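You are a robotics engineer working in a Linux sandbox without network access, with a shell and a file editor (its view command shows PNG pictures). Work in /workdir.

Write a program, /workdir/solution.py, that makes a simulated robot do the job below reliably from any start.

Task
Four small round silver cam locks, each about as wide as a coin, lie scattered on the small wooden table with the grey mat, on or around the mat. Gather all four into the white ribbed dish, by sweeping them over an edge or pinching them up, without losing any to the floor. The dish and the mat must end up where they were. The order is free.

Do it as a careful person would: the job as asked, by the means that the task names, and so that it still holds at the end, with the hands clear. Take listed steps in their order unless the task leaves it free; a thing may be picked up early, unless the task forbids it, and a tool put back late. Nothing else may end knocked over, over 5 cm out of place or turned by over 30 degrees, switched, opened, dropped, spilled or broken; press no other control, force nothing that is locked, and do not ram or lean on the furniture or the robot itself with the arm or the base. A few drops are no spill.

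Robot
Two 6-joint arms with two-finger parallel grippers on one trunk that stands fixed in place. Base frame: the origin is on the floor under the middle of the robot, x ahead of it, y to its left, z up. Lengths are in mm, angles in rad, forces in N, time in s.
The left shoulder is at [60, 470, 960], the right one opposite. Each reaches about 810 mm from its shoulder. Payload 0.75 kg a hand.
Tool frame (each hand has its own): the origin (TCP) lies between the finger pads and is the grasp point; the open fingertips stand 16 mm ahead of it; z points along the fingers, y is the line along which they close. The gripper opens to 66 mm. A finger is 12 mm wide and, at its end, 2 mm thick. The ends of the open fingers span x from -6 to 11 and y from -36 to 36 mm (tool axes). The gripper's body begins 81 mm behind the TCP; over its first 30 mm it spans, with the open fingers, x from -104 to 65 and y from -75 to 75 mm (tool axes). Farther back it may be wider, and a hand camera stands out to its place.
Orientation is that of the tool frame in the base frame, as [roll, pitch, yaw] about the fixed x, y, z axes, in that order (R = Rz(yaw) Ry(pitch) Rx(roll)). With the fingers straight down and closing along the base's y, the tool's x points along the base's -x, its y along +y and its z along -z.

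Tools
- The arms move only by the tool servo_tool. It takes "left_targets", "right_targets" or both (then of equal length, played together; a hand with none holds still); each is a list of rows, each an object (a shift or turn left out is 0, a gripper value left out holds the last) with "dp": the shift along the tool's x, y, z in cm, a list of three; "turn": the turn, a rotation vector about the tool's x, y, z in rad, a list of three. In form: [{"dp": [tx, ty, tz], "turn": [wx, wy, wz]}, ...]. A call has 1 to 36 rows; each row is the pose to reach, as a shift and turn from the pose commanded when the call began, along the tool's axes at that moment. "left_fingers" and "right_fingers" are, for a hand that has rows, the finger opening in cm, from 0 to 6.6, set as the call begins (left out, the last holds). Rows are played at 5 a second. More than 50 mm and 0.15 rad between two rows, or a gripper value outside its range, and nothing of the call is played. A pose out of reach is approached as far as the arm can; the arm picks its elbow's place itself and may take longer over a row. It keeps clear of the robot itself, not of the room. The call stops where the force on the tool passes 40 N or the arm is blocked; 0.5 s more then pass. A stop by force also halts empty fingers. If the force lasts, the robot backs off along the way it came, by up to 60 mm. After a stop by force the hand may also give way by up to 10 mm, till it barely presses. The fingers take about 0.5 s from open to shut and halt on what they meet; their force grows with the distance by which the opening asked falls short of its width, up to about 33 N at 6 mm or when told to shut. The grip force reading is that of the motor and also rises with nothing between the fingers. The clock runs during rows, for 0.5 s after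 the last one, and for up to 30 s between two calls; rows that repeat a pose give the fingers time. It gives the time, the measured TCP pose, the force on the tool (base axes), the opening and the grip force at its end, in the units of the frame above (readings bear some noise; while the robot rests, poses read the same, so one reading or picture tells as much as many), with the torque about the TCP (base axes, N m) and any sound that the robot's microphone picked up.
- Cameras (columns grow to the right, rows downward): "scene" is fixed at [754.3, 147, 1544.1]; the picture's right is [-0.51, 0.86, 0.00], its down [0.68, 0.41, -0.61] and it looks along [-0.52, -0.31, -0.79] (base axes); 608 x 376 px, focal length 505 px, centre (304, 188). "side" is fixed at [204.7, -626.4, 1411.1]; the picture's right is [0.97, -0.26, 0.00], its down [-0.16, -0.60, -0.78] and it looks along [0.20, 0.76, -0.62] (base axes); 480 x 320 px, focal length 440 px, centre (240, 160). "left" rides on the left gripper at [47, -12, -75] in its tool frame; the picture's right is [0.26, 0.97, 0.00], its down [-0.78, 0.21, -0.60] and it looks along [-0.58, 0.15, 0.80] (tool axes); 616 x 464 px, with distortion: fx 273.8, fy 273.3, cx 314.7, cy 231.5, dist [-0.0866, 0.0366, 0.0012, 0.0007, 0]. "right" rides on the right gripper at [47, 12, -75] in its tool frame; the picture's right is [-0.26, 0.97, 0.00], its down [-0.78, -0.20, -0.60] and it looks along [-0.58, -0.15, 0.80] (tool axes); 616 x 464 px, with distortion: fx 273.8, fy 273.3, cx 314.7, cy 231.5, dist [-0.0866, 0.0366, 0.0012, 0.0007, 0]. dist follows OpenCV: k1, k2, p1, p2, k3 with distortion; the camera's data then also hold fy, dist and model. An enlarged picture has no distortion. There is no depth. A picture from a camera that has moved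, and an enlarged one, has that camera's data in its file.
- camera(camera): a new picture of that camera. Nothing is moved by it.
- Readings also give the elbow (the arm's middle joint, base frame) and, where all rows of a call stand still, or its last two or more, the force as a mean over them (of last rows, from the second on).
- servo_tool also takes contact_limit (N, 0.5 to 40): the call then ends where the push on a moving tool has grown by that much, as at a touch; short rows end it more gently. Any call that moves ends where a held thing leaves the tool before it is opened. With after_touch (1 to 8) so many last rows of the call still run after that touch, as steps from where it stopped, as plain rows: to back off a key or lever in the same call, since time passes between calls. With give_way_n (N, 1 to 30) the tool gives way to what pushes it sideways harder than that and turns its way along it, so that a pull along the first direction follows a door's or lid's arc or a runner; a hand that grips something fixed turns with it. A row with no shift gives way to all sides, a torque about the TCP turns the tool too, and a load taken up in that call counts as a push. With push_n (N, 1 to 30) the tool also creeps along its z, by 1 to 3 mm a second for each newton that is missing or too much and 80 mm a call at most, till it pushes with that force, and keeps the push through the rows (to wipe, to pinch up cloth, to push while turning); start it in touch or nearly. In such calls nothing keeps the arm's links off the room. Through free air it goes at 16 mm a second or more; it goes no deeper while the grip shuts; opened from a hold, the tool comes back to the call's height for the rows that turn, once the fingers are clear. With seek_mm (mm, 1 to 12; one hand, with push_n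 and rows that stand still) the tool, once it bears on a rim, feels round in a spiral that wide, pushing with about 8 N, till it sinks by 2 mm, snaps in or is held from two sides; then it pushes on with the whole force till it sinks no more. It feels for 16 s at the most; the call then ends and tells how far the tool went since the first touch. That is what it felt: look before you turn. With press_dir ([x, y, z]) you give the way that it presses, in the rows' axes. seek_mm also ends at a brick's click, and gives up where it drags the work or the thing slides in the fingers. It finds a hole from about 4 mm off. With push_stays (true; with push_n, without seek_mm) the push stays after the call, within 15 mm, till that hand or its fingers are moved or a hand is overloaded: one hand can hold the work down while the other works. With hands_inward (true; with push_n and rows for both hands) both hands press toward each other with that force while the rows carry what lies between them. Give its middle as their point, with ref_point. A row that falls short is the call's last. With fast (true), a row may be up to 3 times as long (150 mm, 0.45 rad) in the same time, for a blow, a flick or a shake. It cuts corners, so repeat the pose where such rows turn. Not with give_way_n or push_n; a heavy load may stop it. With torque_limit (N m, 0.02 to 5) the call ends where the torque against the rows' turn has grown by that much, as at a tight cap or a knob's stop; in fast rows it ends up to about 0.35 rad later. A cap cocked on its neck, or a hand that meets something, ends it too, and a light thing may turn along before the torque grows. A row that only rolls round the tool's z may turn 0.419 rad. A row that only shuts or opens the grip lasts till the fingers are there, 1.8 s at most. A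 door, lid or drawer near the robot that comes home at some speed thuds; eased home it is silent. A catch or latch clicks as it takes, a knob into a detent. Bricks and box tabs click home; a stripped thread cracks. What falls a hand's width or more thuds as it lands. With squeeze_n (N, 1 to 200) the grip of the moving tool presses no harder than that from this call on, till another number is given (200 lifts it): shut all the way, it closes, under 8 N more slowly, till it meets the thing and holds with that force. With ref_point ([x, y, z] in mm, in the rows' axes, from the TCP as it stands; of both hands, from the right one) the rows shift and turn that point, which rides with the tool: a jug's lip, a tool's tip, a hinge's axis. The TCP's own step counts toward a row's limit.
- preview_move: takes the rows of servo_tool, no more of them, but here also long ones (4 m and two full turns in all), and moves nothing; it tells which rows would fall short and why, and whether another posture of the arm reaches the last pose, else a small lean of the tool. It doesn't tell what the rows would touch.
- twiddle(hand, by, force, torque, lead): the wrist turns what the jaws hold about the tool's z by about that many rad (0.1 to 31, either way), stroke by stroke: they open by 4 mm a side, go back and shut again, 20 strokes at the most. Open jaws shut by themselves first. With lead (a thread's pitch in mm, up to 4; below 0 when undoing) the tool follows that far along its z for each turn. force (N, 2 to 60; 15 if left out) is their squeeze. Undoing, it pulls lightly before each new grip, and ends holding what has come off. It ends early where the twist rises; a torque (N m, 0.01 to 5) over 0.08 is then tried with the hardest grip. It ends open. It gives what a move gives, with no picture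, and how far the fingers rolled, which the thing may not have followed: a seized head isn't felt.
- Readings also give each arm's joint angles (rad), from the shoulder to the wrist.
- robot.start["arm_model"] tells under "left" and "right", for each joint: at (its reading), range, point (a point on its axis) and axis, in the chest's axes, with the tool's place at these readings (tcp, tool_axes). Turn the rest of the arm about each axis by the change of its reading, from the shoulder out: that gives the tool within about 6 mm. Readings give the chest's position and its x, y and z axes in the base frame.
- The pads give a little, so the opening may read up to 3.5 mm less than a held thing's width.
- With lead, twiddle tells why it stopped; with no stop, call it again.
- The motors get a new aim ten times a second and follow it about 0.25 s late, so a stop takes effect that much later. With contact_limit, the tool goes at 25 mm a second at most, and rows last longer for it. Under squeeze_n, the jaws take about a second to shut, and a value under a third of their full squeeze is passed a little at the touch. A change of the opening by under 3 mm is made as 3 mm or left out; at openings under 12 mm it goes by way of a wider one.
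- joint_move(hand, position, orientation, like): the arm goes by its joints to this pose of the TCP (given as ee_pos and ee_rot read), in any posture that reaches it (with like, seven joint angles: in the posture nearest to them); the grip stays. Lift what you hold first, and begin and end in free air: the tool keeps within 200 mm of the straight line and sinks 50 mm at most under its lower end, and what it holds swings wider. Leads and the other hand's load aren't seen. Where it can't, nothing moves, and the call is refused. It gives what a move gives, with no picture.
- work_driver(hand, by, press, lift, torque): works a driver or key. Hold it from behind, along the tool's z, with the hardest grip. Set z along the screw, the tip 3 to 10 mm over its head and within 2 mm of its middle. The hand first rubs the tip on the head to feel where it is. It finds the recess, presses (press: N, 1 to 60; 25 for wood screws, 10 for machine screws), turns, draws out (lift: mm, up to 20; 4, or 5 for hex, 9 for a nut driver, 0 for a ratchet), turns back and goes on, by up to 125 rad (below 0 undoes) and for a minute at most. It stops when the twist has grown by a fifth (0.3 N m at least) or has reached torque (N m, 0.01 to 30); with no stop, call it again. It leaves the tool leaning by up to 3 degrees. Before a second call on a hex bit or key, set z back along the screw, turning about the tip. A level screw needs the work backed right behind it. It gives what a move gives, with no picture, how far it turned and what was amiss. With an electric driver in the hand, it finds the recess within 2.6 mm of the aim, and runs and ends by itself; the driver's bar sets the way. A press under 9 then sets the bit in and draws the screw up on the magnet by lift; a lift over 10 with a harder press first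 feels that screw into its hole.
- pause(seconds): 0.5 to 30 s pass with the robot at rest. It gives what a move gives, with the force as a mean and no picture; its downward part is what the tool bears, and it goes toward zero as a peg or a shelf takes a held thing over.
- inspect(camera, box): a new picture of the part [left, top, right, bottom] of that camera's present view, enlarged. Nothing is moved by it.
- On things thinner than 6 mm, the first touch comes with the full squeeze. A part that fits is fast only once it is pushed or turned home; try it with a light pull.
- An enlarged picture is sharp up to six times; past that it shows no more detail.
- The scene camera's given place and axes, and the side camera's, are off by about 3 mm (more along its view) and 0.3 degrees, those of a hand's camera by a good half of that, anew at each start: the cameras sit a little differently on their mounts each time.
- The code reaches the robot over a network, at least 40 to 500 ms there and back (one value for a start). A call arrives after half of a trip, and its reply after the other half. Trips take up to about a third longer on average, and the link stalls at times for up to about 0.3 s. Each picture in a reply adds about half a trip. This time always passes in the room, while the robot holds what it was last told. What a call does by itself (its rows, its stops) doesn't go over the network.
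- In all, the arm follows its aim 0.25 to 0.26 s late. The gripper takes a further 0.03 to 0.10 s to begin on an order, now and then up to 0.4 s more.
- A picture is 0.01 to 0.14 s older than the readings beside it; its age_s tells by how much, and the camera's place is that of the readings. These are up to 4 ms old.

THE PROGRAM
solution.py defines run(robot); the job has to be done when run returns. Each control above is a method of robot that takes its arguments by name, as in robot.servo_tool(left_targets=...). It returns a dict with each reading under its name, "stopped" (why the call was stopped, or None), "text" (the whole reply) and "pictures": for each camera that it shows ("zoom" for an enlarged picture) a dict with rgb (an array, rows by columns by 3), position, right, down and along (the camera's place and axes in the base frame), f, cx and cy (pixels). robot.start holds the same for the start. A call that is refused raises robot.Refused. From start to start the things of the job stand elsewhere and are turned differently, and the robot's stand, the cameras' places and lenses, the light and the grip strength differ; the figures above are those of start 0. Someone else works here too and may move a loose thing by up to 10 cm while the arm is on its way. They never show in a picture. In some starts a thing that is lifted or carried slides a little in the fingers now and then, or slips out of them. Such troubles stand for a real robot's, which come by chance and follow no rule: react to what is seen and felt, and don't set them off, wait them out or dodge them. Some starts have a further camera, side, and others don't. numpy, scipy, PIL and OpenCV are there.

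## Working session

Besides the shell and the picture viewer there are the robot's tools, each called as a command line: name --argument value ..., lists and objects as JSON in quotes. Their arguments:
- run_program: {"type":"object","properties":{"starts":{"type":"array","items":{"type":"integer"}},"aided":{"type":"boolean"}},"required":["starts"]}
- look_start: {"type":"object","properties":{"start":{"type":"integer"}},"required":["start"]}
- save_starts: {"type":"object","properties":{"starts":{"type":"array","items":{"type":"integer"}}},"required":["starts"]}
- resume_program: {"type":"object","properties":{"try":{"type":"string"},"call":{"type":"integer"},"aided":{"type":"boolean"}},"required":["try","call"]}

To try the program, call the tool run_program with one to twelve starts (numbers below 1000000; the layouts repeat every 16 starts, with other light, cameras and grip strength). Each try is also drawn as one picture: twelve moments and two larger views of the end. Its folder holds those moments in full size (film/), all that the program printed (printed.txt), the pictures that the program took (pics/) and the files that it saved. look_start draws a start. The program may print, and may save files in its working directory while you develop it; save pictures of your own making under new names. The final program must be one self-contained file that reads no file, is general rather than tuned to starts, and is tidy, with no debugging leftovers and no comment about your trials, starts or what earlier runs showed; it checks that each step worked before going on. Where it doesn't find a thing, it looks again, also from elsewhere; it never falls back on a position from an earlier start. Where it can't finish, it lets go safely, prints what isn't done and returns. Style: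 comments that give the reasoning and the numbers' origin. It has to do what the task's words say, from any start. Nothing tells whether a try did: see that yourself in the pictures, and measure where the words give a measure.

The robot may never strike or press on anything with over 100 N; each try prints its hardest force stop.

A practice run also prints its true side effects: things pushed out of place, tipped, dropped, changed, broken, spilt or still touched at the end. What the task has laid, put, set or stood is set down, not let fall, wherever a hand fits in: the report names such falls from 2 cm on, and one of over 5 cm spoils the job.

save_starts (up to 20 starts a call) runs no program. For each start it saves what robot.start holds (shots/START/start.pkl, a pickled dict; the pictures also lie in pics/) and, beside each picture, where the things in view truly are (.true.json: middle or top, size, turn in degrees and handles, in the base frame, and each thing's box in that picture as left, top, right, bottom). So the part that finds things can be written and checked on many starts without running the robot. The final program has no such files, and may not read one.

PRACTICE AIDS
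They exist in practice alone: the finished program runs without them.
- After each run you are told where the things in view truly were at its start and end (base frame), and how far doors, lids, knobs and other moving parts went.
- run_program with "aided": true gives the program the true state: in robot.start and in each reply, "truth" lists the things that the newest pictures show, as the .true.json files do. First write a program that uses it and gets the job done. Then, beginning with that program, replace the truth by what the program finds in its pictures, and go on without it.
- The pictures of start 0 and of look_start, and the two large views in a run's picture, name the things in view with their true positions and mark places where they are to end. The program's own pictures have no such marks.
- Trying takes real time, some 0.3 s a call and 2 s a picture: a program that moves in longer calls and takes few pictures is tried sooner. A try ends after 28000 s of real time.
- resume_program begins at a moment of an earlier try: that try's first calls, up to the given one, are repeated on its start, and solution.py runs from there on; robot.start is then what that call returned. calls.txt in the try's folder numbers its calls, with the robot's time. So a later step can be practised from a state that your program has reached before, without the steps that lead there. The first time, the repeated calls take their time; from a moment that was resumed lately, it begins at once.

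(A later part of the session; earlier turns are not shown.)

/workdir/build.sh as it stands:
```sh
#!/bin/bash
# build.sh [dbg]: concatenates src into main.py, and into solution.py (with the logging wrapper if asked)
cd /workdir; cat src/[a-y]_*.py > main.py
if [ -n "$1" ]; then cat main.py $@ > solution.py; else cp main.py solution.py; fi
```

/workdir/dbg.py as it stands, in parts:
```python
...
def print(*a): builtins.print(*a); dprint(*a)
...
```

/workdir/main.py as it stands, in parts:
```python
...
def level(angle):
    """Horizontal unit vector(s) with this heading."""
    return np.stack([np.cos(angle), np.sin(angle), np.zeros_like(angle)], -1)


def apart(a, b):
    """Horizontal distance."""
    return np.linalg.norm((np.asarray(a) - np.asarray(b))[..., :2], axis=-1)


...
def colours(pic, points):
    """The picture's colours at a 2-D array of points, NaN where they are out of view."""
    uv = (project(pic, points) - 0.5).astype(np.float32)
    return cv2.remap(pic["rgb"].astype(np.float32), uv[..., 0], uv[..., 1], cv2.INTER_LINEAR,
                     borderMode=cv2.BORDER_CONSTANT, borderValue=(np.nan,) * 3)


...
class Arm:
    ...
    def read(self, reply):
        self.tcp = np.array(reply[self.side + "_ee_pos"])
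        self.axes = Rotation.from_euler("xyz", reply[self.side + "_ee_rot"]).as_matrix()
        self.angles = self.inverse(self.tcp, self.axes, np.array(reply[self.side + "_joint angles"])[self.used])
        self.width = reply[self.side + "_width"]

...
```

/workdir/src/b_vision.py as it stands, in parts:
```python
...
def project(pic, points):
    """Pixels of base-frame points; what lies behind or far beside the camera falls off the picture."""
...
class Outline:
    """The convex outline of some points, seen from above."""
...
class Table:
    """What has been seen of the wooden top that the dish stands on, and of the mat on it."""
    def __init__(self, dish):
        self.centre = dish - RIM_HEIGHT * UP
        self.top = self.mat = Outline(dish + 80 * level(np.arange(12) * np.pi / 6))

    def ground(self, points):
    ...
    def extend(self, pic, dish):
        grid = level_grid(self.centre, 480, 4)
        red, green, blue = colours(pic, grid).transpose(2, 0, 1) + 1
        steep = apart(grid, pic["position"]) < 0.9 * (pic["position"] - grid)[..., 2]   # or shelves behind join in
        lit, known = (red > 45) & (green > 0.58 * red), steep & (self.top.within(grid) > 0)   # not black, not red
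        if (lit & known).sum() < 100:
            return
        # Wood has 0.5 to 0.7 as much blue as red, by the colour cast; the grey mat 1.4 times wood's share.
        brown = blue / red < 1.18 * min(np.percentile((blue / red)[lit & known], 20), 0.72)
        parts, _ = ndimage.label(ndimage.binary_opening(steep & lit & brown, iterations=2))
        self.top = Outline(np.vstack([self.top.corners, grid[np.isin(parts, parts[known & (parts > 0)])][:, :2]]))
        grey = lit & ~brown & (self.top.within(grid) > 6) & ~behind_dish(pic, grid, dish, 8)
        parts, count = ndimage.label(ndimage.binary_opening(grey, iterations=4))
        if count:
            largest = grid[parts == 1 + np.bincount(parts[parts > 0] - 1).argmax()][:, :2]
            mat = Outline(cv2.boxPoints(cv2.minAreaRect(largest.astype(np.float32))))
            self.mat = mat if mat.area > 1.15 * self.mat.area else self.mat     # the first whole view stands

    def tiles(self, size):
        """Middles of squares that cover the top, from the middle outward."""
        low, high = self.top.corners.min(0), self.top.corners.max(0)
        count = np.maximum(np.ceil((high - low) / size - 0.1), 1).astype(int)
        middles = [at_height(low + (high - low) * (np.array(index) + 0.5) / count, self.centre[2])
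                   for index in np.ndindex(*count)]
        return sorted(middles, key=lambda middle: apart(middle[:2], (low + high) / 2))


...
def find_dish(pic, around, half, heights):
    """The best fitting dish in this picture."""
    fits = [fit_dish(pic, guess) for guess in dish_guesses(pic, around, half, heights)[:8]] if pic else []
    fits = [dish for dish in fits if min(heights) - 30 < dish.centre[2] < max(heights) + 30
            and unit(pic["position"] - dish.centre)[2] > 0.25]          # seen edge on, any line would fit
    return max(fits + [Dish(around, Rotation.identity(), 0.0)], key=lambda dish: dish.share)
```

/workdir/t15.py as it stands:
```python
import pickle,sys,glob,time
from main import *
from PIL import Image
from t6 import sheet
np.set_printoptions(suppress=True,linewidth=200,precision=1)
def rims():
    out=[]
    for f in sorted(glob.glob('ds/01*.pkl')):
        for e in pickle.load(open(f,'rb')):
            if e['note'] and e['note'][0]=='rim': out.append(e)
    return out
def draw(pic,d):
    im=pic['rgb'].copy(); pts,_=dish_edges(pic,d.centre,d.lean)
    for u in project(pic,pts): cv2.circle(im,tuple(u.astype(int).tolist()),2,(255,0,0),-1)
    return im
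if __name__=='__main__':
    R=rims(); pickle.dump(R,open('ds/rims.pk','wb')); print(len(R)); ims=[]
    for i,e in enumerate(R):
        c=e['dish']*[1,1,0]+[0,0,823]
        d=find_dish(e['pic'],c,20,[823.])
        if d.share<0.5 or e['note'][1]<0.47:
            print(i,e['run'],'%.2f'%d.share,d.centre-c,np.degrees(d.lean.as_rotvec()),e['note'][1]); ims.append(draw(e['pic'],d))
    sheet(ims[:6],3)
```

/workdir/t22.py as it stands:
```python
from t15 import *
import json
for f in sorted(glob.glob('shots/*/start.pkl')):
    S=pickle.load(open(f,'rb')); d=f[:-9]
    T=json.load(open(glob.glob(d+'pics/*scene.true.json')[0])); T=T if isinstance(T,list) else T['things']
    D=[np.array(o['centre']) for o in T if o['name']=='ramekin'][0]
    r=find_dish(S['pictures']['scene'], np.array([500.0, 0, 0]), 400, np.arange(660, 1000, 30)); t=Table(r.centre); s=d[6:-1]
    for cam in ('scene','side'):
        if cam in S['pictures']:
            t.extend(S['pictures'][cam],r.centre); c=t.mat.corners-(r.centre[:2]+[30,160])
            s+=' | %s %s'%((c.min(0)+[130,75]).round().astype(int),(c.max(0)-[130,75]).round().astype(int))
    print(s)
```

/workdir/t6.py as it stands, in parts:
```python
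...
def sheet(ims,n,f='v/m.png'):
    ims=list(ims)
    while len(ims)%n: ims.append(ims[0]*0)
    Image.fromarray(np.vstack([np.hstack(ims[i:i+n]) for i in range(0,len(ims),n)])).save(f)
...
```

```bash
cd /workdir && cat > t23.py <<'EOF'
from t15 import *
ims=[]
for d in sorted(glob.glob('runs/011_*')):
    L=pickle.load(open(d+'/log.pkl','rb')); P=[(a['camera'],r['pictures'][a['camera']]) for n,a,r in L if n=='camera']
    r=find_dish(P[0][1], np.array([500.0, 0, 0]), 400, np.arange(660, 1000, 30)); t=Table(r.centre); s=d[9:]
    for cam,pic in P[:2]+P[-1:]:
        t.extend(pic,r.centre); c=t.mat.corners-(r.centre[:2]+[30,160])
        s+=' | %s %s %s'%(cam,(c.min(0)+[130,75]).round().astype(int),(c.max(0)-[130,75]).round().astype(int))
    c=t.top.corners-r.centre[:2]; print(s,'top',c.min(0).round(),c.max(0).round())
EOF
python t23.py
```

```text
start0 | scene [ 0 -1] [-28   1] | side [ 0 -1] [-28   1] | side [ 0 -1] [-28   1] top [-152. -176.] [208. 360.]
start10 | scene [  20 -165] [ -80 -155] | side [4 7] [ 4 13] | side [4 7] [ 4 13] top [-144. -168.] [212. 364.]
start11 | scene [  20 -165] [ -80 -155] | side [8 7] [8 9] | side [8 7] [8 9] top [-140. -168.] [220. 364.]
start12 | scene [ 0 -1] [0 1] | side [ 0 -1] [0 1] | side [ 0 -1] [0 1] top [-148. -176.] [212. 360.]
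start13 | scene [0 3] [0 5] | side [0 3] [0 5] | side [0 3] [0 5] top [-148. -180.] [212. 348.]
start14 | scene [ 41 -81] [54  5] | side [-4 -1] [-4  5] | side [-4 -1] [-4  5] top [-148. -180.] [212. 356.]
start15 | scene [-4 -1] [-4  1] | side [-4 -1] [-4  1] | side [-4 -1] [-4  1] top [-148. -176.] [212. 364.]
start2 | scene [  20 -165] [ -80 -155] | side [-8  3] [-8  5] | side [-8  3] [-8  5] top [-156. -168.] [208. 364.]
start4 | scene [0 3] [0 5] | side [0 3] [0 5] | side [0 3] [0 5] top [-148. -180.] [212. 360.]
start6 | scene [  20 -165] [ -80 -155] | side [0 7] [ 4 13] | side [0 7] [ 4 13] top [-148. -184.] [212. 348.]
start7 | scene [  20 -165] [ -80 -155] | side [0 7] [0 9] | side [0 7] [0 9] top [-148. -172.] [208. 364.]
start9 | scene [ 0 -1] [-4  1] | side [ 0 -1] [-4  1] | side [ 0 -1] [-4  1] top [-152. -176.] [212. 360.]
```

```bash
cd /workdir && cat > t24.py <<'EOF'
from t15 import *
ims=[]
for n in (10,14,0,2,6,11):
    L=pickle.load(open('runs/011_start%d/log.pkl'%n,'rb')); pic=[r['pictures'][a['camera']] for n_,a,r in L if n_=='camera'][0]
    r=find_dish(pic, np.array([500.0, 0, 0]), 400, np.arange(660, 1000, 30)); t=Table(r.centre); t.extend(pic,r.centre); im=pic['rgb'].copy()
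    print(n,pic['position']-r.centre)
    for o,c in ((t.top,(0,255,0)),(t.mat,(255,0,0))): cv2.polylines(im,[project(pic,np.c_[o.corners,np.full(len(o.corners),t.centre[2])]).astype(np.int32)],True,c,1)
    ims.append(im)
sheet(ims,3)
EOF
python t24.py
```

```text
10 [450.6 303.5 531.8]
14 [ 315.4 -278.4  575.8]
0 [276.6 338.5 722.5]
2 [-104.4 -469.1  569.1]
6 [ 308.7 -306.7  552.6]
11 [213.7 600.5 560.4]
```

View /workdir/v/m.png

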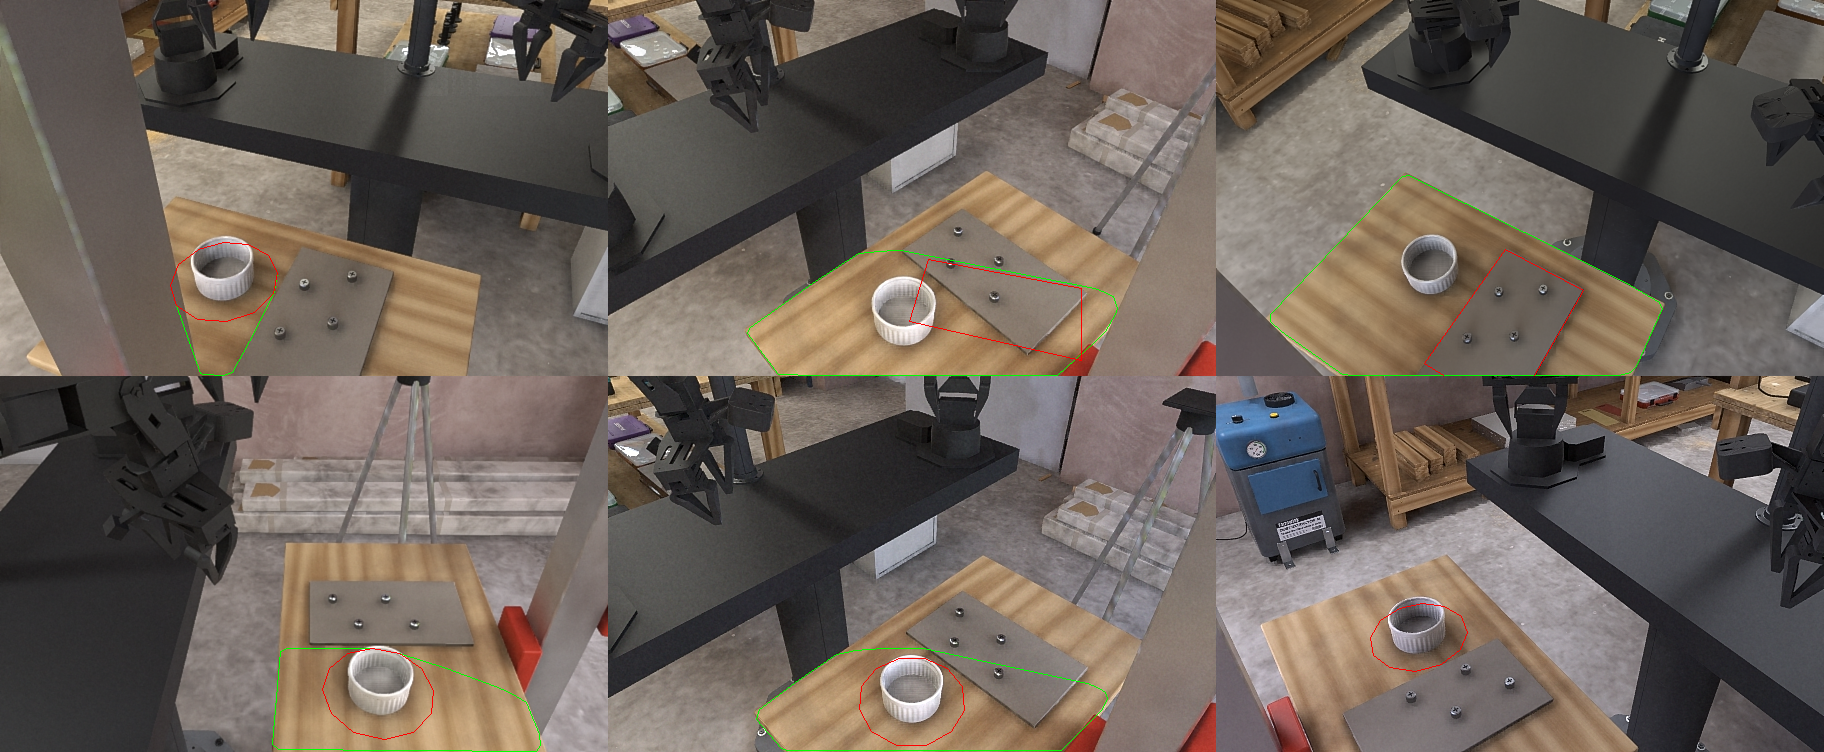

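```bash
cd /workdir && cat > t25.py <<'EOF'
from t15 import *
import main,inspect,json,textwrap
src=textwrap.dedent(inspect.getsource(main.Table.extend))
P=[]
for f in sorted(glob.glob('shots/*/start.pkl')):
    S=pickle.load(open(f,'rb')); d=f[:-9]
    T=json.load(open(glob.glob(d+'pics/*scene.true.json')[0])); T=T if isinstance(T,list) else T['things']
    D=[np.array(o['centre']) for o in T if o['name']=='ramekin'][0]*[1,1,0]+[0,0,824]
    P+=[(d[6:-1]+cam,S['pictures'][cam],D) for cam in ('scene','side')]
print('elev tan',np.percentile([apart(p['position'],D+[30,160,0])/(p['position'][2]-780) for n,p,D in P if 'scene' in n],[0,25,50,75,100]),np.percentile([apart(p['position'],D+[30,160,0])/(p['position'][2]-780) for n,p,D in P if 'side' in n],[0,25,50,75,100]))
for lim in (0.9,1.2,1.4,1.6,2.0):
    exec(src.replace('0.9 *','%r *'%lim),main.__dict__); Table.extend=main.extend; over=[]; area=[]
    for n,pic,D in P:
        t=Table(D); t.extend(pic,D); c=t.top.corners-D[:2]
        o=max((np.array([-148,-177])-c.min(0)).max(),(c.max(0)-[212,359]).max())
        if o>14: over.append((n,int(o)))
        if 'scene' in n: area.append(t.top.area/(360*536))
    print(lim,'scene cover',np.percentile(area,[0,10,25,50])*100,over)
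EOF
python t25.py
```

```text
elev tan [0.2 0.5 0.7 0.8 1.1] [0.  0.2 0.3 0.7 1.8]
0.9 scene cover [10.  15.8 26.9 54.7] []
1.2 scene cover [50.2 54.8 64.3 74.9] []
1.4 scene cover [53.4 64.7 71.3 76.2] []
1.6 scene cover [53.4 64.8 73.9 76.2] [('16side', 75)]
2.0 scene cover [53.4 64.8 73.9 76.2] [('16side', 144)]
```

```bash
cd /workdir && cat > ed.py <<'EOF'
def sub(f,old,new):
    s=open(f).read(); assert s.count(old)==1,(f,old,s.count(old)); open(f,'w').write(s.replace(old,new))
def between(f,a,b,new):
    s=open(f).read(); i=s.index(a); j=s.index(b,i) if b else len(s); open(f,'w').write(s[:i]+new+s[j:])
H,V,C,A,P,J=['src/'+n+'.py' for n in 'a_head b_vision c_locks d_arm e_plan f_job'.split()]
EOF
python - <<'EOF'
from ed import *
sub(V,'< 0.9 * (pic','< 1.3 * (pic')
sub(V,'''        self.top = self.mat = Outline(dish + 80 * level(np.arange(12) * np.pi / 6))
''','''        self.top = Outline(dish + 80 * level(np.arange(12) * np.pi / 6))
        self.mat_views = []

    @property
    def mat(self):
        """The fullest view of the mat; until there is one, it may be anywhere."""
        return max(self.mat_views, key=lambda view: view.area, default=self.top)
''')
between(V,'        if count:\n','    def tiles','''        for part in range(1, count + 1):
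            patch = Outline(cv2.boxPoints(cv2.minAreaRect(grid[parts == part][:, :2].astype(np.float32))))
            if np.sum(parts == part) * 4 ** 2 > 0.88 * patch.area > 120 ** 2:      # a large grey rectangle
                self.mat_views.append(patch)

''')
EOF
./build.sh dbg.py; python t22.py | awk '{printf "%s ;; ", $0} NR%2==0 {print ""}'; python t23.py | cut -c1-90
```

```text
0 | [ -48 -261] [ 48 125] | [1 6] [11 27] ;; 1 | [ 0 -5] [0 1] | [ 4 -5] [4 5] ;; 
10 | [-4 -1] [-36   1] | [4 7] [ 4 13] ;; 100 | [ -48 -261] [ 52 125] | [ 0 -1] [ 0 13] ;; 
101 | [-4 -1] [-32   1] | [8 3] [12  9] ;; 102 | [0 3] [0 5] | [0 3] [0 5] ;; 
103 | [-4  3] [-44   1] | [-4  3] [-8  9] ;; 104 | [ 0 -1] [0 1] | [ 0 -1] [0 1] ;; 
105 | [ -48 -261] [ 32 125] | [ 0 -1] [0 5] ;; 106 | [ -48 -261] [ 52 121] | [-4  3] [-4  9] ;; 
107 | [ 0 -5] [0 1] | [-8 -1] [-8  9] ;; 108 | [ -44 -165] [52 69] | [ 0 -5] [-4  1] ;; 
109 | [ 0 -1] [-32   1] | [ 0 -1] [-32   1] ;; 11 | [ -44 -261] [ 52 125] | [8 7] [8 9] ;; 
110 | [ -48 -261] [-28 121] | [ -48 -261] [ 60 125] ;; 12 | [ -48 -261] [ 52 129] | [-5 -3] [ 5 14] ;; 
13 | [0 3] [0 9] | [-3 -7] [3 9] ;; 14 | [-4  3] [0 5] | [-4  3] [0 5] ;; 
15 | [ -48 -261] [ 52 129] | [4 3] [4 5] ;; 16 | [ 0 -1] [0 1] | [ 0 -1] [0 1] ;; 
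2 | [4 3] [0 5] | [4 3] [0 5] ;; 21 | [-4  3] [0 5] | [-4  3] [0 5] ;; 
26 | [ 0 -1] [-16  -3] | [-8  3] [-8  9] ;; 3 | [ 0 -1] [-32   1] | [4 3] [0 9] ;; 
4 | [0 3] [0 9] | [0 3] [0 9] ;; 42 | [ -48 -261] [ 48 125] | [ 0 -5] [-4 -3] ;; 
5 | [ -48 -261] [ 32 125] | [ -48 -261] [ 32 125] ;; 51 | [ -48 -261] [ 52 125] | [8 3] [8 5] ;; 
58 | [ -48 -261] [-48 125] | [ -52 -265] [ 52 125] ;; 6 | [-4  3] [0 9] | [-4  3] [0 9] ;; 
67 | [0 3] [0 9] | [0 3] [0 9] ;; 7 | [ -44 -205] [ 52 129] | [0 7] [0 9] ;; 
74 | [ -48 -261] [ 52 125] | [ -48 -269] [ 52 125] ;; 8 | [-4  3] [0 5] | [-4  3] [0 5] ;; 
83 | [ 0 -1] [ 0 -3] | [ 4 -5] [ 0 -3] ;; 9 | [ -48 -261] [ 52 125] | [-8 15] [ 0 29] ;; 
start0 | scene [ -48 -261] [ 48 125] | side [-1  3] [12 26] | side [-3 -3] [19 29] top [-1
start10 | scene [-4 -1] [-36   1] | side [4 7] [ 4 13] | side [4 7] [ 4 13] top [-148. -17
start11 | scene [ -44 -261] [ 52 125] | side [8 7] [8 9] | side [8 7] [8 9] top [-144. -17
start12 | scene [ -48 -261] [ 52 125] | side [0 3] [0 5] | side [0 3] [0 9] top [-148. -17
start13 | scene [0 3] [0 5] | side [ -6 -13] [ 7 10] | side [ -6 -13] [ 7 10] top [-148. -
start14 | scene [-4  3] [0 5] | side [-5 -4] [-1  5] | side [-5 -4] [-1  5] top [-148. -18
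start15 | scene [ -48 -261] [ 52 129] | side [4 3] [4 5] | side [4 3] [4 5] top [-148. -17
start2 | scene [4 3] [0 9] | side [4 3] [0 9] | side [4 3] [0 9] top [-156. -168.] [212. 3
start4 | scene [0 3] [0 5] | side [4 3] [4 9] | side [ 1 -2] [ 7 10] top [-148. -180.] [21
start6 | scene [-4  3] [0 9] | side [-4  3] [0 9] | side [-4  3] [0 9] top [-148. -184.] [
start7 | scene [ -44 -205] [ 52 129] | side [0 7] [0 9] | side [0 7] [0 9] top [-148. -172
start9 | scene [ -48 -261] [ 52 125] | side [-8 15] [ 0 29] | side [-8 15] [ 0 29] top [-1
```

```bash
cd /workdir && cat > t24.py <<'EOF'
from t15 import *
import main,inspect,textwrap
src=textwrap.dedent(inspect.getsource(main.Table.extend))+"\n    self.dbg=(colours(pic,grid),grey,parts)\n"
exec(src,main.__dict__); Table.extend=main.extend
ims=[]
for n in (0,11,12,15,7,9):
    L=pickle.load(open('runs/011_start%d/log.pkl'%n,'rb')); PP=[r['pictures'][a['camera']] for n_,a,r in L if n_=='camera'][:2]
    r=find_dish(PP[0], np.array([500.0, 0, 0]), 400, np.arange(660, 1000, 30)); t=Table(r.centre)
    for pic in PP:
        t.extend(pic,r.centre); rgb,grey,parts=t.dbg
        im=np.nan_to_num(rgb).astype(np.uint8); im[grey]=(0,0,255); im[parts>0]=(255,0,0); ims.append(cv2.resize(im[70:220,70:190],None,fx=2.5,fy=2.5,interpolation=0))
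sheet(ims,6)
EOF
python t24.py
```

```text
(no output)
```

View /workdir/v/m.png

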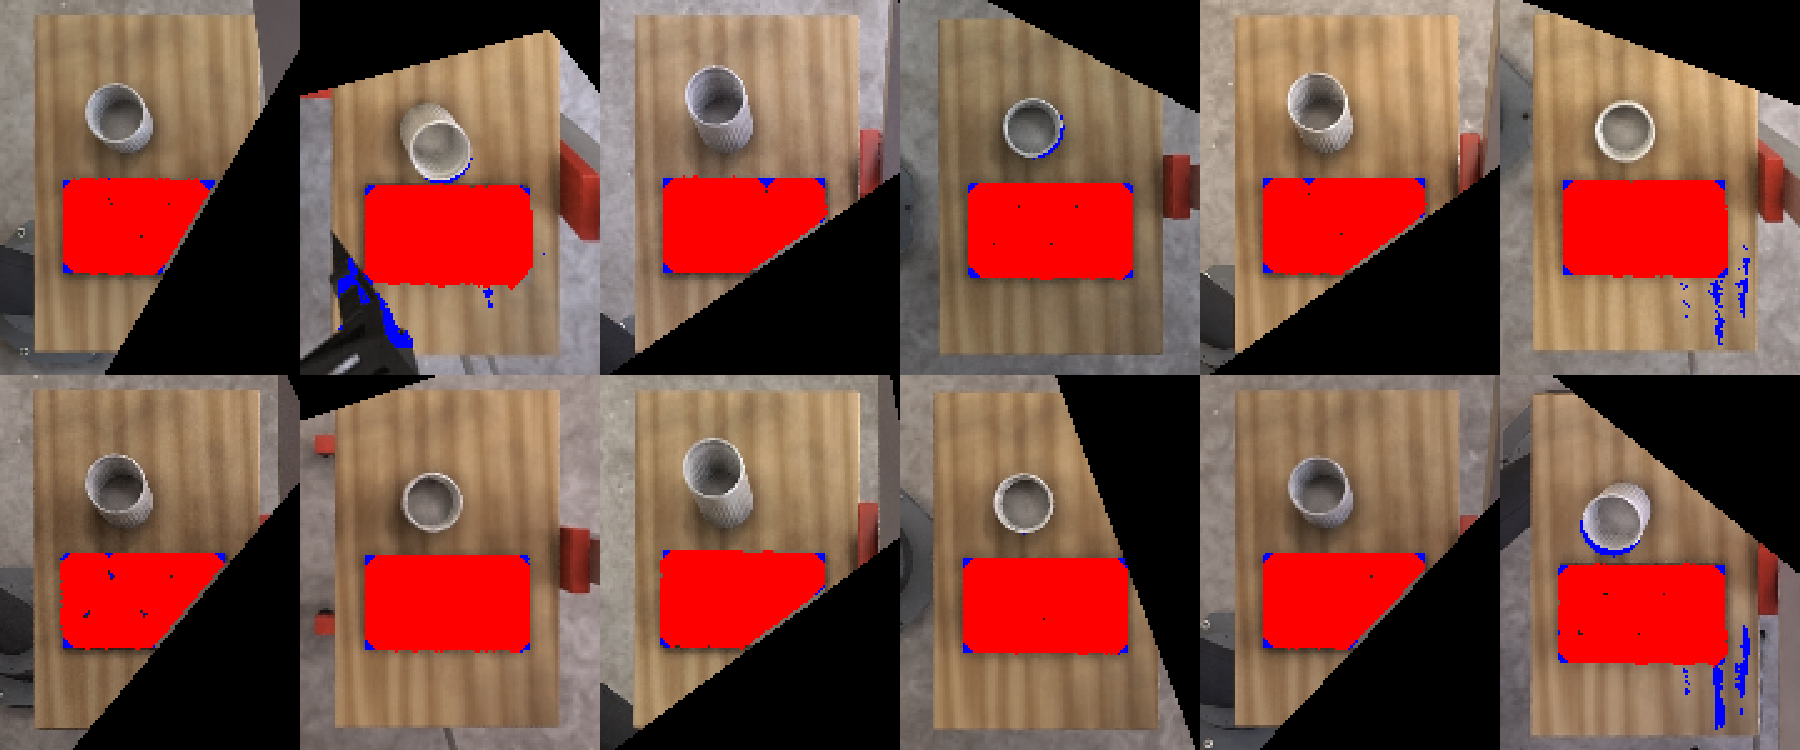

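```bash
cd /workdir && python - <<'EOF'
from ed import *
between(V,'        self.top = Outline(dish + 80','    def ground','''        self.top = Outline(dish + 80 * level(np.arange(12) * np.pi / 6))
        self.mat, self.mat_seen = self.top, 0.0         # until the mat is seen, it may be anywhere

''')
between(V,'        for part in range(1, count + 1):','    def tiles','''        for part in range(1, count + 1):
            patch = Outline(cv2.boxPoints(cv2.minAreaRect(grid[parts == part][:, :2].astype(np.float32))))
            area = np.sum(parts == part) * 4 ** 2
            if area > max(0.7 * patch.area, 120 ** 2, 1.2 * self.mat_seen):     # a rectangle, and much more of it
                self.mat, self.mat_seen = patch, area
        if not self.mat_seen:
            self.mat = self.top

''')
EOF
./build.sh dbg.py; python t22.py | awk '{printf "%s ;; ", $0} NR%3==0 {print ""}'; python t23.py | cut -c1-70
```

```text
0 | [ 0 -1] [-28   1] | [1 6] [11 27] ;; 1 | [ 0 -5] [0 1] | [ 0 -5] [0 1] ;; 10 | [-4 -1] [-36   1] | [4 7] [ 4 13] ;; 
100 | [-4 -1] [-4  1] | [ 0 -1] [ 0 13] ;; 101 | [-4 -1] [-32   1] | [8 3] [12  9] ;; 102 | [0 3] [0 5] | [0 3] [0 5] ;; 
103 | [-4  3] [-44   1] | [-4  3] [-8  9] ;; 104 | [ 0 -1] [0 1] | [ 0 -1] [0 1] ;; 105 | [-4 -1] [-36   1] | [ 0 -1] [0 5] ;; 
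106 | [ 0 -1] [-4  1] | [-4  3] [-4  9] ;; 107 | [ 0 -5] [0 1] | [ 0 -5] [0 1] ;; 108 | [ 0 -5] [0 1] | [ 0 -5] [0 1] ;; 
109 | [ 0 -1] [-32   1] | [ 0 -1] [-32   1] ;; 11 | [ 0 -5] [ 0 -3] | [ 0 -5] [ 0 -3] ;; 110 | [-4  3] [-56   1] | [  2 -18] [10 -5] ;; 
12 | [ 0 -1] [0 1] | [-5 -3] [ 5 14] ;; 13 | [0 3] [0 9] | [0 3] [0 9] ;; 14 | [-4  3] [0 5] | [-4  3] [0 5] ;; 
15 | [-4 -1] [-4  1] | [4 3] [4 5] ;; 16 | [ 0 -1] [0 1] | [-8 -5] [44 69] ;; 2 | [4 3] [0 5] | [4 3] [0 5] ;; 
21 | [-4  3] [0 5] | [-4  3] [0 5] ;; 26 | [ 0 -1] [-16  -3] | [-8  3] [-8  9] ;; 3 | [ 0 -1] [-32   1] | [4 3] [0 9] ;; 
4 | [0 3] [0 9] | [0 3] [0 9] ;; 42 | [-4 -1] [-24   1] | [ 0 -5] [-4 -3] ;; 5 | [-4 -1] [-32   1] | [-4 -1] [-32   1] ;; 
51 | [ 0 -1] [0 1] | [ 0 -1] [0 1] ;; 58 | [-4  3] [-72   5] | [ 0 -5] [ 0 -3] ;; 6 | [-4  3] [0 9] | [-4  3] [0 9] ;; 
67 | [0 3] [0 9] | [0 3] [0 9] ;; 7 | [-4 -5] [-4  1] | [-4 -5] [-4  1] ;; 74 | [ 0 -1] [-24  -3] | [  4 -61] [ 0 -3] ;; 
8 | [-4  3] [0 5] | [-4  3] [0 5] ;; 83 | [ 0 -1] [ 0 -3] | [ 0 -1] [ 0 -3] ;; 9 | [ 0 -1] [-4  1] | [-8 15] [ 0 29] ;; 
start0 | scene [ 0 -1] [-28   1] | side [-1  3] [12 26] | side [-1  3]
start10 | scene [-4 -1] [-36   1] | side [4 7] [ 4 13] | side [4 7] [ 
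start11 | scene [ 0 -5] [ 0 -3] | side [ 0 -5] [ 0 -3] | side [ 0 -5] 
start12 | scene [ 0 -1] [0 1] | side [0 3] [0 5] | side [0 3] [0 5] to
start13 | scene [0 3] [0 5] | side [0 3] [0 5] | side [0 3] [0 5] top 
start14 | scene [-4  3] [0 5] | side [-4  3] [0 5] | side [-4  3] [0 5
start15 | scene [-4 -1] [-4  1] | side [4 3] [4 5] | side [4 3] [4 5] 
start2 | scene [4 3] [0 9] | side [4 3] [0 9] | side [4 3] [0 9] top [
start4 | scene [0 3] [0 5] | side [0 3] [0 5] | side [0 3] [0 5] top [
start6 | scene [-4  3] [0 9] | side [-4  3] [0 9] | side [-4  3] [0 9]
start7 | scene [-4 -5] [-4  1] | side [-4 -5] [-4  1] | side [-4 -5] [
start9 | scene [ 0 -1] [-4  1] | side [-8 15] [ 0 29] | side [-8 15] [
```

```bash
cd /workdir && sed -i 's/1.2 \* self.mat_seen/1.5 * self.mat_seen/' src/b_vision.py && ./build.sh dbg.py && python -c "import solution" && rm -f dbg.txt; rm -f runs/011_*/log.pkl.bak
```

```text
(no output)
```

run_program --starts '[200,201,202,203,204,205,206,207,208,209,210,211]' --aided true

```text
start 200: the program ran to its end; ended at 468 s after 204 calls; force stops 0; side effects: none; picture: runs/012_start200/film.png
truly, at the start (base frame, mm): cam lock middle [640.0, 105.0, 794.0], turned -90.0 degrees; ramekin middle [570.0, -15.0, 803.0], turned 0.0 degrees; cam lock middle [600.0, 165.0, 794.0], turned -90.0 degrees; cam lock middle [550.0, 105.0, 794.0], turned -90.0 degrees; cam lock middle [510.0, 165.0, 794.0], turned -90.0 degrees; heatproof iron mat middle [600.0, 145.0, 784.0], turned -90.0 degrees; lift platform middle [629.0, 75.0, 760.0], slid to -0.0 (shut 0.0, open 500.0)
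truly, at the end (base frame, mm): cam lock middle [575.0, -26.0, 794.0], turned -98.0 degrees; ramekin middle [568.0, -16.0, 803.0], turned 1.0 degrees; cam lock middle [593.0, -10.0, 794.0], turned -34.0 degrees; cam lock middle [585.0, -38.0, 795.0], turned 64.0 degrees; cam lock middle [559.0, -9.0, 794.0], turned -105.0 degrees; heatproof iron mat middle [600.0, 145.0, 784.0], turned -90.0 degrees
truly, parts that move: lift platform slides from 0 (shut) to 500 (open) mm: -0 at the start, -0 to -0 on the way, -0 at the end; cabinet lift crank turns from 0 (shut) to 360 (open) degrees: -0 at the start, -0 to -0 on the way, -0 at the end
the lock is no longer in its place
the lock is not where it was seen
the lock is not where it was seen
the lock is not where it was seen
the lock is not where it was seen
All four cam locks are in the dish.

start 201: the program ran to its end; ended at 178 s after 102 calls; force stops 0; side effects: none; picture: runs/012_start201/film.png
truly, at the start (base frame, mm): cam lock middle [540.0, -75.0, 794.0], turned -90.0 degrees; ramekin middle [470.0, -195.0, 803.0], turned 0.0 degrees; cam lock middle [500.0, -15.0, 794.0], turned -90.0 degrees; cam lock middle [450.0, -75.0, 794.0], turned -90.0 degrees; cam lock middle [410.0, -15.0, 794.0], turned -90.0 degrees; heatproof iron mat middle [500.0, -35.0, 784.0], turned -90.0 degrees; lift platform middle [529.0, -105.0, 760.0], slid to -0.0 (shut 0.0, open 500.0)
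truly, at the end (base frame, mm): cam lock middle [459.0, -213.0, 794.0], turned -71.0 degrees; ramekin middle [470.0, -195.0, 803.0], turned 0.0 degrees; cam lock middle [482.0, -206.0, 794.0], turned -76.0 degrees; cam lock middle [461.0, -189.0, 794.0], turned -125.0 degrees; cam lock middle [482.0, -186.0, 794.0], turned -107.0 degrees; heatproof iron mat middle [500.0, -35.0, 784.0], turned -90.0 degrees; lift platform middle [529.0, -105.0, 760.0], slid to -0.0 (shut 0.0, open 500.0)
truly, parts that move: lift platform slides from 0 (shut) to 500 (open) mm: -0 at the start, -0 to -0 on the way, -0 at the end; cabinet lift crank turns from 0 (shut) to 360 (open) degrees: -0 at the start, -0 to -0 on the way, -0 at the end
All four cam locks are in the dish.

start 202: the program ran to its end; ended at 379 s after 252 calls; force stops 0; side effects: none; picture: runs/012_start202/film.png
truly, at the start (base frame, mm): cam lock middle [583.0, -20.0, 794.0], turned -90.0 degrees; ramekin middle [513.0, -140.0, 803.0], turned 0.0 degrees; cam lock middle [543.0, 40.0, 794.0], turned -90.0 degrees; cam lock middle [493.0, -20.0, 794.0], turned -90.0 degrees; cam lock middle [453.0, 40.0, 794.0], turned -90.0 degrees; heatproof iron mat middle [543.0, 20.0, 784.0], turned -90.0 degrees; lift platform middle [572.0, -50.0, 760.0], slid to -0.0 (shut 0.0, open 500.0)
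truly, at the end (base frame, mm): cam lock middle [506.0, -116.0, 797.0], turned -39.0 degrees; ramekin middle [513.0, -140.0, 803.0], turned 0.0 degrees; cam lock middle [510.0, -154.0, 794.0], turned -128.0 degrees; cam lock middle [527.0, -135.0, 794.0], turned -123.0 degrees; cam lock middle [499.0, -131.0, 794.0], turned -126.0 degrees; heatproof iron mat middle [544.0, 20.0, 784.0], turned -90.0 degrees
truly, parts that move: lift platform slides from 0 (shut) to 500 (open) mm: -0 at the start, -0 to -0 on the way, -0 at the end; cabinet lift crank turns from 0 (shut) to 360 (open) degrees: -0 at the start, -0 to -0 on the way, -0 at the end
the lock is no longer in its place
the lock is no longer in its place
the left arm stopped: out of reach
the left arm stopped: out of reach
the left arm stopped: out of reach
the left arm is stuck
the left arm stopped: out of reach
the left arm stopped: out of reach
the left arm stopped: out of reach
the left arm is stuck
the left arm stopped: out of reach
the left arm stopped: out of reach
the left arm stopped: out of reach
the left arm is stuck
the left arm stopped: out of reach
the left arm stopped: out of reach
the left arm stopped: out of reach
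the left arm is stuck
the left arm stopped: out of reach
the left arm stopped: out of reach
the left arm stopped: out of reach
the left arm is stuck
the left arm stopped: out of reach
the left arm stopped: out of reach
the left arm stopped: out of reach
the left arm is stuck
the left arm stopped: out of reach
the left arm stopped: out of reach
the left arm stopped: out of reach
the left arm is stuck
the left arm stopped: out of reach
the left arm stopped: out of reach
the left arm stopped: out of reach
the left arm is stuck
the left arm stopped: out of reach
the left arm stopped: out of reach
the left arm stopped: out of reach
the left arm is stuck
the left arm stopped: out of reach
Not done: 3 of 4 cam locks show in the dish, 1 on the table.

start 203: the program ran to its end; ended at 210 s after 141 calls; force stops 0; side effects: none; picture: runs/012_start203/film.png
truly, at the start (base frame, mm): cam lock middle [590.0, -48.0, 794.0], turned -90.0 degrees; ramekin middle [520.0, -168.0, 803.0], turned 0.0 degrees; cam lock middle [550.0, 12.0, 794.0], turned -90.0 degrees; cam lock middle [500.0, -48.0, 794.0], turned -90.0 degrees; cam lock middle [460.0, 12.0, 794.0], turned -90.0 degrees; heatproof iron mat middle [550.0, -8.0, 784.0], turned -90.0 degrees; lift platform middle [579.0, -78.0, 760.0], slid to -0.0 (shut 0.0, open 500.0)
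truly, at the end (base frame, mm): cam lock middle [505.0, -186.0, 794.0], turned -73.0 degrees; ramekin middle [520.0, -168.0, 803.0], turned 0.0 degrees; cam lock middle [530.0, -187.0, 794.0], turned -128.0 degrees; cam lock middle [535.0, -162.0, 794.0], turned -102.0 degrees; cam lock middle [510.0, -163.0, 794.0], turned -127.0 degrees
truly, parts that move: lift platform slides from 0 (shut) to 500 (open) mm: -0 at the start, -0 to -0 on the way, -0 at the end; cabinet lift crank turns from 0 (shut) to 360 (open) degrees: -0 at the start, -0 to -0 on the way, -0 at the end
the lock is no longer in its place
All four cam locks are in the dish.

start 204: the program ran to its end; ended at 290 s after 149 calls; force stops 0; side effects: none; picture: runs/012_start204/film.png
truly, at the start (base frame, mm): cam lock middle [590.0, 21.0, 794.0], turned -90.0 degrees; ramekin middle [520.0, -99.0, 803.0], turned 0.0 degrees; cam lock middle [550.0, 81.0, 794.0], turned -90.0 degrees; cam lock middle [500.0, 21.0, 794.0], turned -90.0 degrees; cam lock middle [460.0, 81.0, 794.0], turned -90.0 degrees; heatproof iron mat middle [550.0, 61.0, 784.0], turned -90.0 degrees
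truly, at the end (base frame, mm): cam lock middle [519.0, -112.0, 794.0], turned -101.0 degrees; ramekin middle [520.0, -99.0, 803.0], turned 0.0 degrees; cam lock middle [516.0, -81.0, 794.0], turned -58.0 degrees; cam lock middle [534.0, -96.0, 794.0], turned -117.0 degrees; cam lock middle [504.0, -94.0, 794.0], turned -120.0 degrees; heatproof iron mat middle [550.0, 62.0, 784.0], turned -90.0 degrees
truly, parts that move: lift platform slides from 0 (shut) to 500 (open) mm: -0 at the start, -0 to -0 on the way, -0 at the end; cabinet lift crank turns from 0 (shut) to 360 (open) degrees: -0 at the start, -0 to -0 on the way, -0 at the end
the lock is not where it was seen
the lock is not where it was seen
All four cam locks are in the dish.

start 205: the program ran to its end; ended at 220 s after 138 calls; force stops 0; side effects: none; picture: runs/012_start205/film.png
truly, at the start (base frame, mm): cam lock middle [590.0, 24.0, 794.0], turned -90.0 degrees; ramekin middle [520.0, -96.0, 803.0], turned 0.0 degrees; cam lock middle [550.0, 84.0, 794.0], turned -90.0 degrees; cam lock middle [500.0, 24.0, 794.0], turned -90.0 degrees; cam lock middle [460.0, 84.0, 794.0], turned -90.0 degrees; heatproof iron mat middle [550.0, 64.0, 784.0], turned -90.0 degrees; lift platform middle [579.0, -6.0, 760.0], slid to -0.0 (shut 0.0, open 500.0)
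truly, at the end (base frame, mm): cam lock middle [521.0, -101.0, 794.0], turned -99.0 degrees; ramekin middle [520.0, -96.0, 803.0], turned 0.0 degrees; cam lock middle [508.0, -93.0, 794.0], turned -95.0 degrees; cam lock middle [530.0, -80.0, 794.0], turned -71.0 degrees; cam lock middle [536.0, -106.0, 794.0], turned -134.0 degrees; heatproof iron mat middle [550.0, 64.0, 784.0], turned -90.0 degrees
truly, parts that move: lift platform slides from 0 (shut) to 500 (open) mm: -0 at the start, -0 to -0 on the way, -0 at the end; cabinet lift crank turns from 0 (shut) to 360 (open) degrees: -0 at the start, -0 to -0 on the way, -0 at the end
the lock is not where it was seen
All four cam locks are in the dish.

start 206: the program ran to its end; ended at 280 s after 141 calls; force stops 0; side effects: none; picture: runs/012_start206/film.png
truly, at the start (base frame, mm): cam lock middle [561.0, -70.0, 794.0], turned -90.0 degrees; ramekin middle [491.0, -190.0, 803.0], turned 0.0 degrees; cam lock middle [521.0, -10.0, 794.0], turned -90.0 degrees; cam lock middle [471.0, -70.0, 794.0], turned -90.0 degrees; cam lock middle [431.0, -10.0, 794.0], turned -90.0 degrees; heatproof iron mat middle [521.0, -30.0, 784.0], turned -90.0 degrees; lift platform middle [550.0, -100.0, 760.0], slid to -0.0 (shut 0.0, open 500.0)
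truly, at the end (base frame, mm): cam lock middle [484.0, -183.0, 794.0], turned -120.0 degrees; ramekin middle [491.0, -190.0, 803.0], turned 0.0 degrees; cam lock middle [498.0, -208.0, 794.0], turned -141.0 degrees; cam lock middle [482.0, -205.0, 794.0], turned -46.0 degrees; cam lock middle [504.0, -183.0, 794.0], turned -108.0 degrees; heatproof iron mat middle [520.0, -27.0, 784.0], turned -90.0 degrees; lift platform middle [550.0, -100.0, 760.0], slid to -0.0 (shut 0.0, open 500.0)
truly, parts that move: lift platform slides from 0 (shut) to 500 (open) mm: -0 at the start, -0 to -0 on the way, -0 at the end; cabinet lift crank turns from 0 (shut) to 360 (open) degrees: -0 at the start, -0 to -0 on the way, -0 at the end
the lock is not where it was seen
All four cam locks are in the dish.

start 207: the program ran to its end; ended at 240 s after 126 calls; force stops 0; side effects: none; picture: runs/012_start207/film.png
truly, at the start (base frame, mm): cam lock middle [640.0, 112.0, 794.0], turned -90.0 degrees; ramekin middle [570.0, -8.0, 803.0], turned 0.0 degrees; cam lock middle [600.0, 172.0, 794.0], turned -90.0 degrees; cam lock middle [550.0, 112.0, 794.0], turned -90.0 degrees; cam lock middle [510.0, 172.0, 794.0], turned -90.0 degrees
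truly, at the end (base frame, mm): cam lock middle [568.0, -30.0, 794.0], turned -89.0 degrees; ramekin middle [570.0, -8.0, 803.0], turned 0.0 degrees; cam lock middle [599.0, -3.0, 795.0], turned -93.0 degrees; cam lock middle [583.0, -21.0, 794.0], turned -97.0 degrees; cam lock middle [570.0, -3.0, 794.0], turned -121.0 degrees; heatproof iron mat middle [600.0, 151.0, 784.0], turned -90.0 degrees
truly, parts that move: lift platform slides from 0 (shut) to 500 (open) mm: -0 at the start, -0 to -0 on the way, -0 at the end; cabinet lift crank turns from 0 (shut) to 360 (open) degrees: -0 at the start, -0 to -0 on the way, -0 at the end
the lock is not where it was seen
All four cam locks are in the dish.

start 208: the program ran to its end; ended at 179 s after 112 calls; force stops 0; side effects: none; picture: runs/012_start208/film.png
truly, at the start (base frame, mm): cam lock middle [548.0, -70.0, 794.0], turned -90.0 degrees; ramekin middle [478.0, -190.0, 803.0], turned 0.0 degrees; cam lock middle [508.0, -10.0, 794.0], turned -90.0 degrees; cam lock middle [458.0, -70.0, 794.0], turned -90.0 degrees; cam lock middle [418.0, -10.0, 794.0], turned -90.0 degrees; heatproof iron mat middle [508.0, -30.0, 784.0], turned -90.0 degrees; lift platform middle [537.0, -100.0, 760.0], slid to -0.0 (shut 0.0, open 500.0)
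truly, at the end (base frame, mm): cam lock middle [484.0, -199.0, 794.0], turned -76.0 degrees; ramekin middle [478.0, -190.0, 803.0], turned 0.0 degrees; cam lock middle [472.0, -173.0, 794.0], turned -104.0 degrees; cam lock middle [460.0, -188.0, 794.0], turned -75.0 degrees; cam lock middle [491.0, -179.0, 794.0], turned -100.0 degrees; heatproof iron mat middle [508.0, -30.0, 784.0], turned -90.0 degrees; lift platform middle [537.0, -100.0, 760.0], slid to -0.0 (shut 0.0, open 500.0)
truly, parts that move: lift platform slides from 0 (shut) to 500 (open) mm: -0 at the start, -0 to -0 on the way, -0 at the end; cabinet lift crank turns from 0 (shut) to 360 (open) degrees: -0 at the start, -0 to -0 on the way, -0 at the end
All four cam locks are in the dish.

start 209: the program ran to its end; ended at 681 s after 381 calls; force stops 0; side effects: none; picture: runs/012_start209/film.png
truly, at the start (base frame, mm): cam lock middle [590.0, -36.0, 794.0], turned -90.0 degrees; ramekin middle [520.0, -156.0, 803.0], turned 0.0 degrees; cam lock middle [550.0, 24.0, 794.0], turned -90.0 degrees; cam lock middle [500.0, -36.0, 794.0], turned -90.0 degrees; cam lock middle [460.0, 24.0, 794.0], turned -90.0 degrees; heatproof iron mat middle [550.0, 4.0, 784.0], turned -90.0 degrees; lift platform middle [579.0, -66.0, 760.0], slid to -0.0 (shut 0.0, open 500.0)
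truly, at the end (base frame, mm): cam lock middle [520.0, -139.0, 794.0], turned -86.0 degrees; ramekin middle [520.0, -156.0, 803.0], turned 0.0 degrees; cam lock middle [523.0, -174.0, 794.0], turned -110.0 degrees; cam lock middle [504.0, -151.0, 794.0], turned -95.0 degrees; cam lock middle [550.0, -160.0, 794.0], turned -102.0 degrees
truly, parts that move: lift platform slides from 0 (shut) to 500 (open) mm: -0 at the start, -0 to -0 on the way, -0 at the end; cabinet lift crank turns from 0 (shut) to 360 (open) degrees: -0 at the start, -0 to -0 on the way, -0 at the end
the lock is not where it was seen
the lock is not where it was seen
the lock is not where it was seen
the lock is no longer in its place
the lock is no longer in its place
the lock is not where it was seen
the lock is not where it was seen
the lock is not where it was seen
the lock is not where it was seen
the lock is not where it was seen
the lock is not where it was seen
the lock is no longer in its place
All four cam locks are in the dish.

start 210: the program ran to its end; ended at 265 s after 131 calls; force stops 0; side effects: none; picture: runs/012_start210/film.png
truly, at the start (base frame, mm): cam lock middle [540.0, -66.0, 794.0], turned -90.0 degrees; ramekin middle [470.0, -186.0, 803.0], turned 0.0 degrees; cam lock middle [500.0, -6.0, 794.0], turned -90.0 degrees; cam lock middle [450.0, -66.0, 794.0], turned -90.0 degrees; cam lock middle [410.0, -6.0, 794.0], turned -90.0 degrees; heatproof iron mat middle [500.0, -26.0, 784.0], turned -90.0 degrees; lift platform middle [529.0, -96.0, 760.0], slid to -0.0 (shut 0.0, open 500.0)
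truly, at the end (base frame, mm): cam lock middle [491.0, -185.0, 794.0], turned -121.0 degrees; ramekin middle [470.0, -186.0, 803.0], turned 0.0 degrees; cam lock middle [459.0, -183.0, 794.0], turned -126.0 degrees; cam lock middle [476.0, -174.0, 794.0], turned -124.0 degrees; cam lock middle [478.0, -204.0, 794.0], turned -65.0 degrees; heatproof iron mat middle [501.0, -24.0, 784.0], turned -91.0 degrees; lift platform middle [529.0, -96.0, 760.0], slid to -0.0 (shut 0.0, open 500.0)
truly, parts that move: lift platform slides from 0 (shut) to 500 (open) mm: -0 at the start, -0 to -0 on the way, -0 at the end; cabinet lift crank turns from 0 (shut) to 360 (open) degrees: -0 at the start, -0 to -0 on the way, -0 at the end
the lock is no longer in its place
All four cam locks are in the dish.

start 211: the program ran to its end; ended at 213 s after 108 calls; force stops 0; side effects: none; picture: runs/012_start211/film.png
truly, at the start (base frame, mm): cam lock middle [590.0, 10.0, 794.0], turned -90.0 degrees; ramekin middle [520.0, -110.0, 803.0], turned 0.0 degrees; cam lock middle [550.0, 70.0, 794.0], turned -90.0 degrees; cam lock middle [500.0, 10.0, 794.0], turned -90.0 degrees; cam lock middle [460.0, 70.0, 794.0], turned -90.0 degrees; heatproof iron mat middle [550.0, 50.0, 784.0], turned -90.0 degrees; lift platform middle [579.0, -20.0, 760.0], slid to -0.0 (shut 0.0, open 500.0)
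truly, at the end (base frame, mm): cam lock middle [512.0, -110.0, 794.0], turned -48.0 degrees; ramekin middle [520.0, -110.0, 803.0], turned 0.0 degrees; cam lock middle [540.0, -111.0, 794.0], turned -133.0 degrees; cam lock middle [527.0, -93.0, 794.0], turned -73.0 degrees; cam lock middle [529.0, -127.0, 794.0], turned -134.0 degrees; heatproof iron mat middle [550.0, 50.0, 784.0], turned -90.0 degrees
truly, parts that move: lift platform slides from 0 (shut) to 500 (open) mm: -0 at the start, -0 to -0 on the way, -0 at the end; cabinet lift crank turns from 0 (shut) to 360 (open) degrees: -0 at the start, -0 to -0 on the way, -0 at the end
All four cam locks are in the dish.
```

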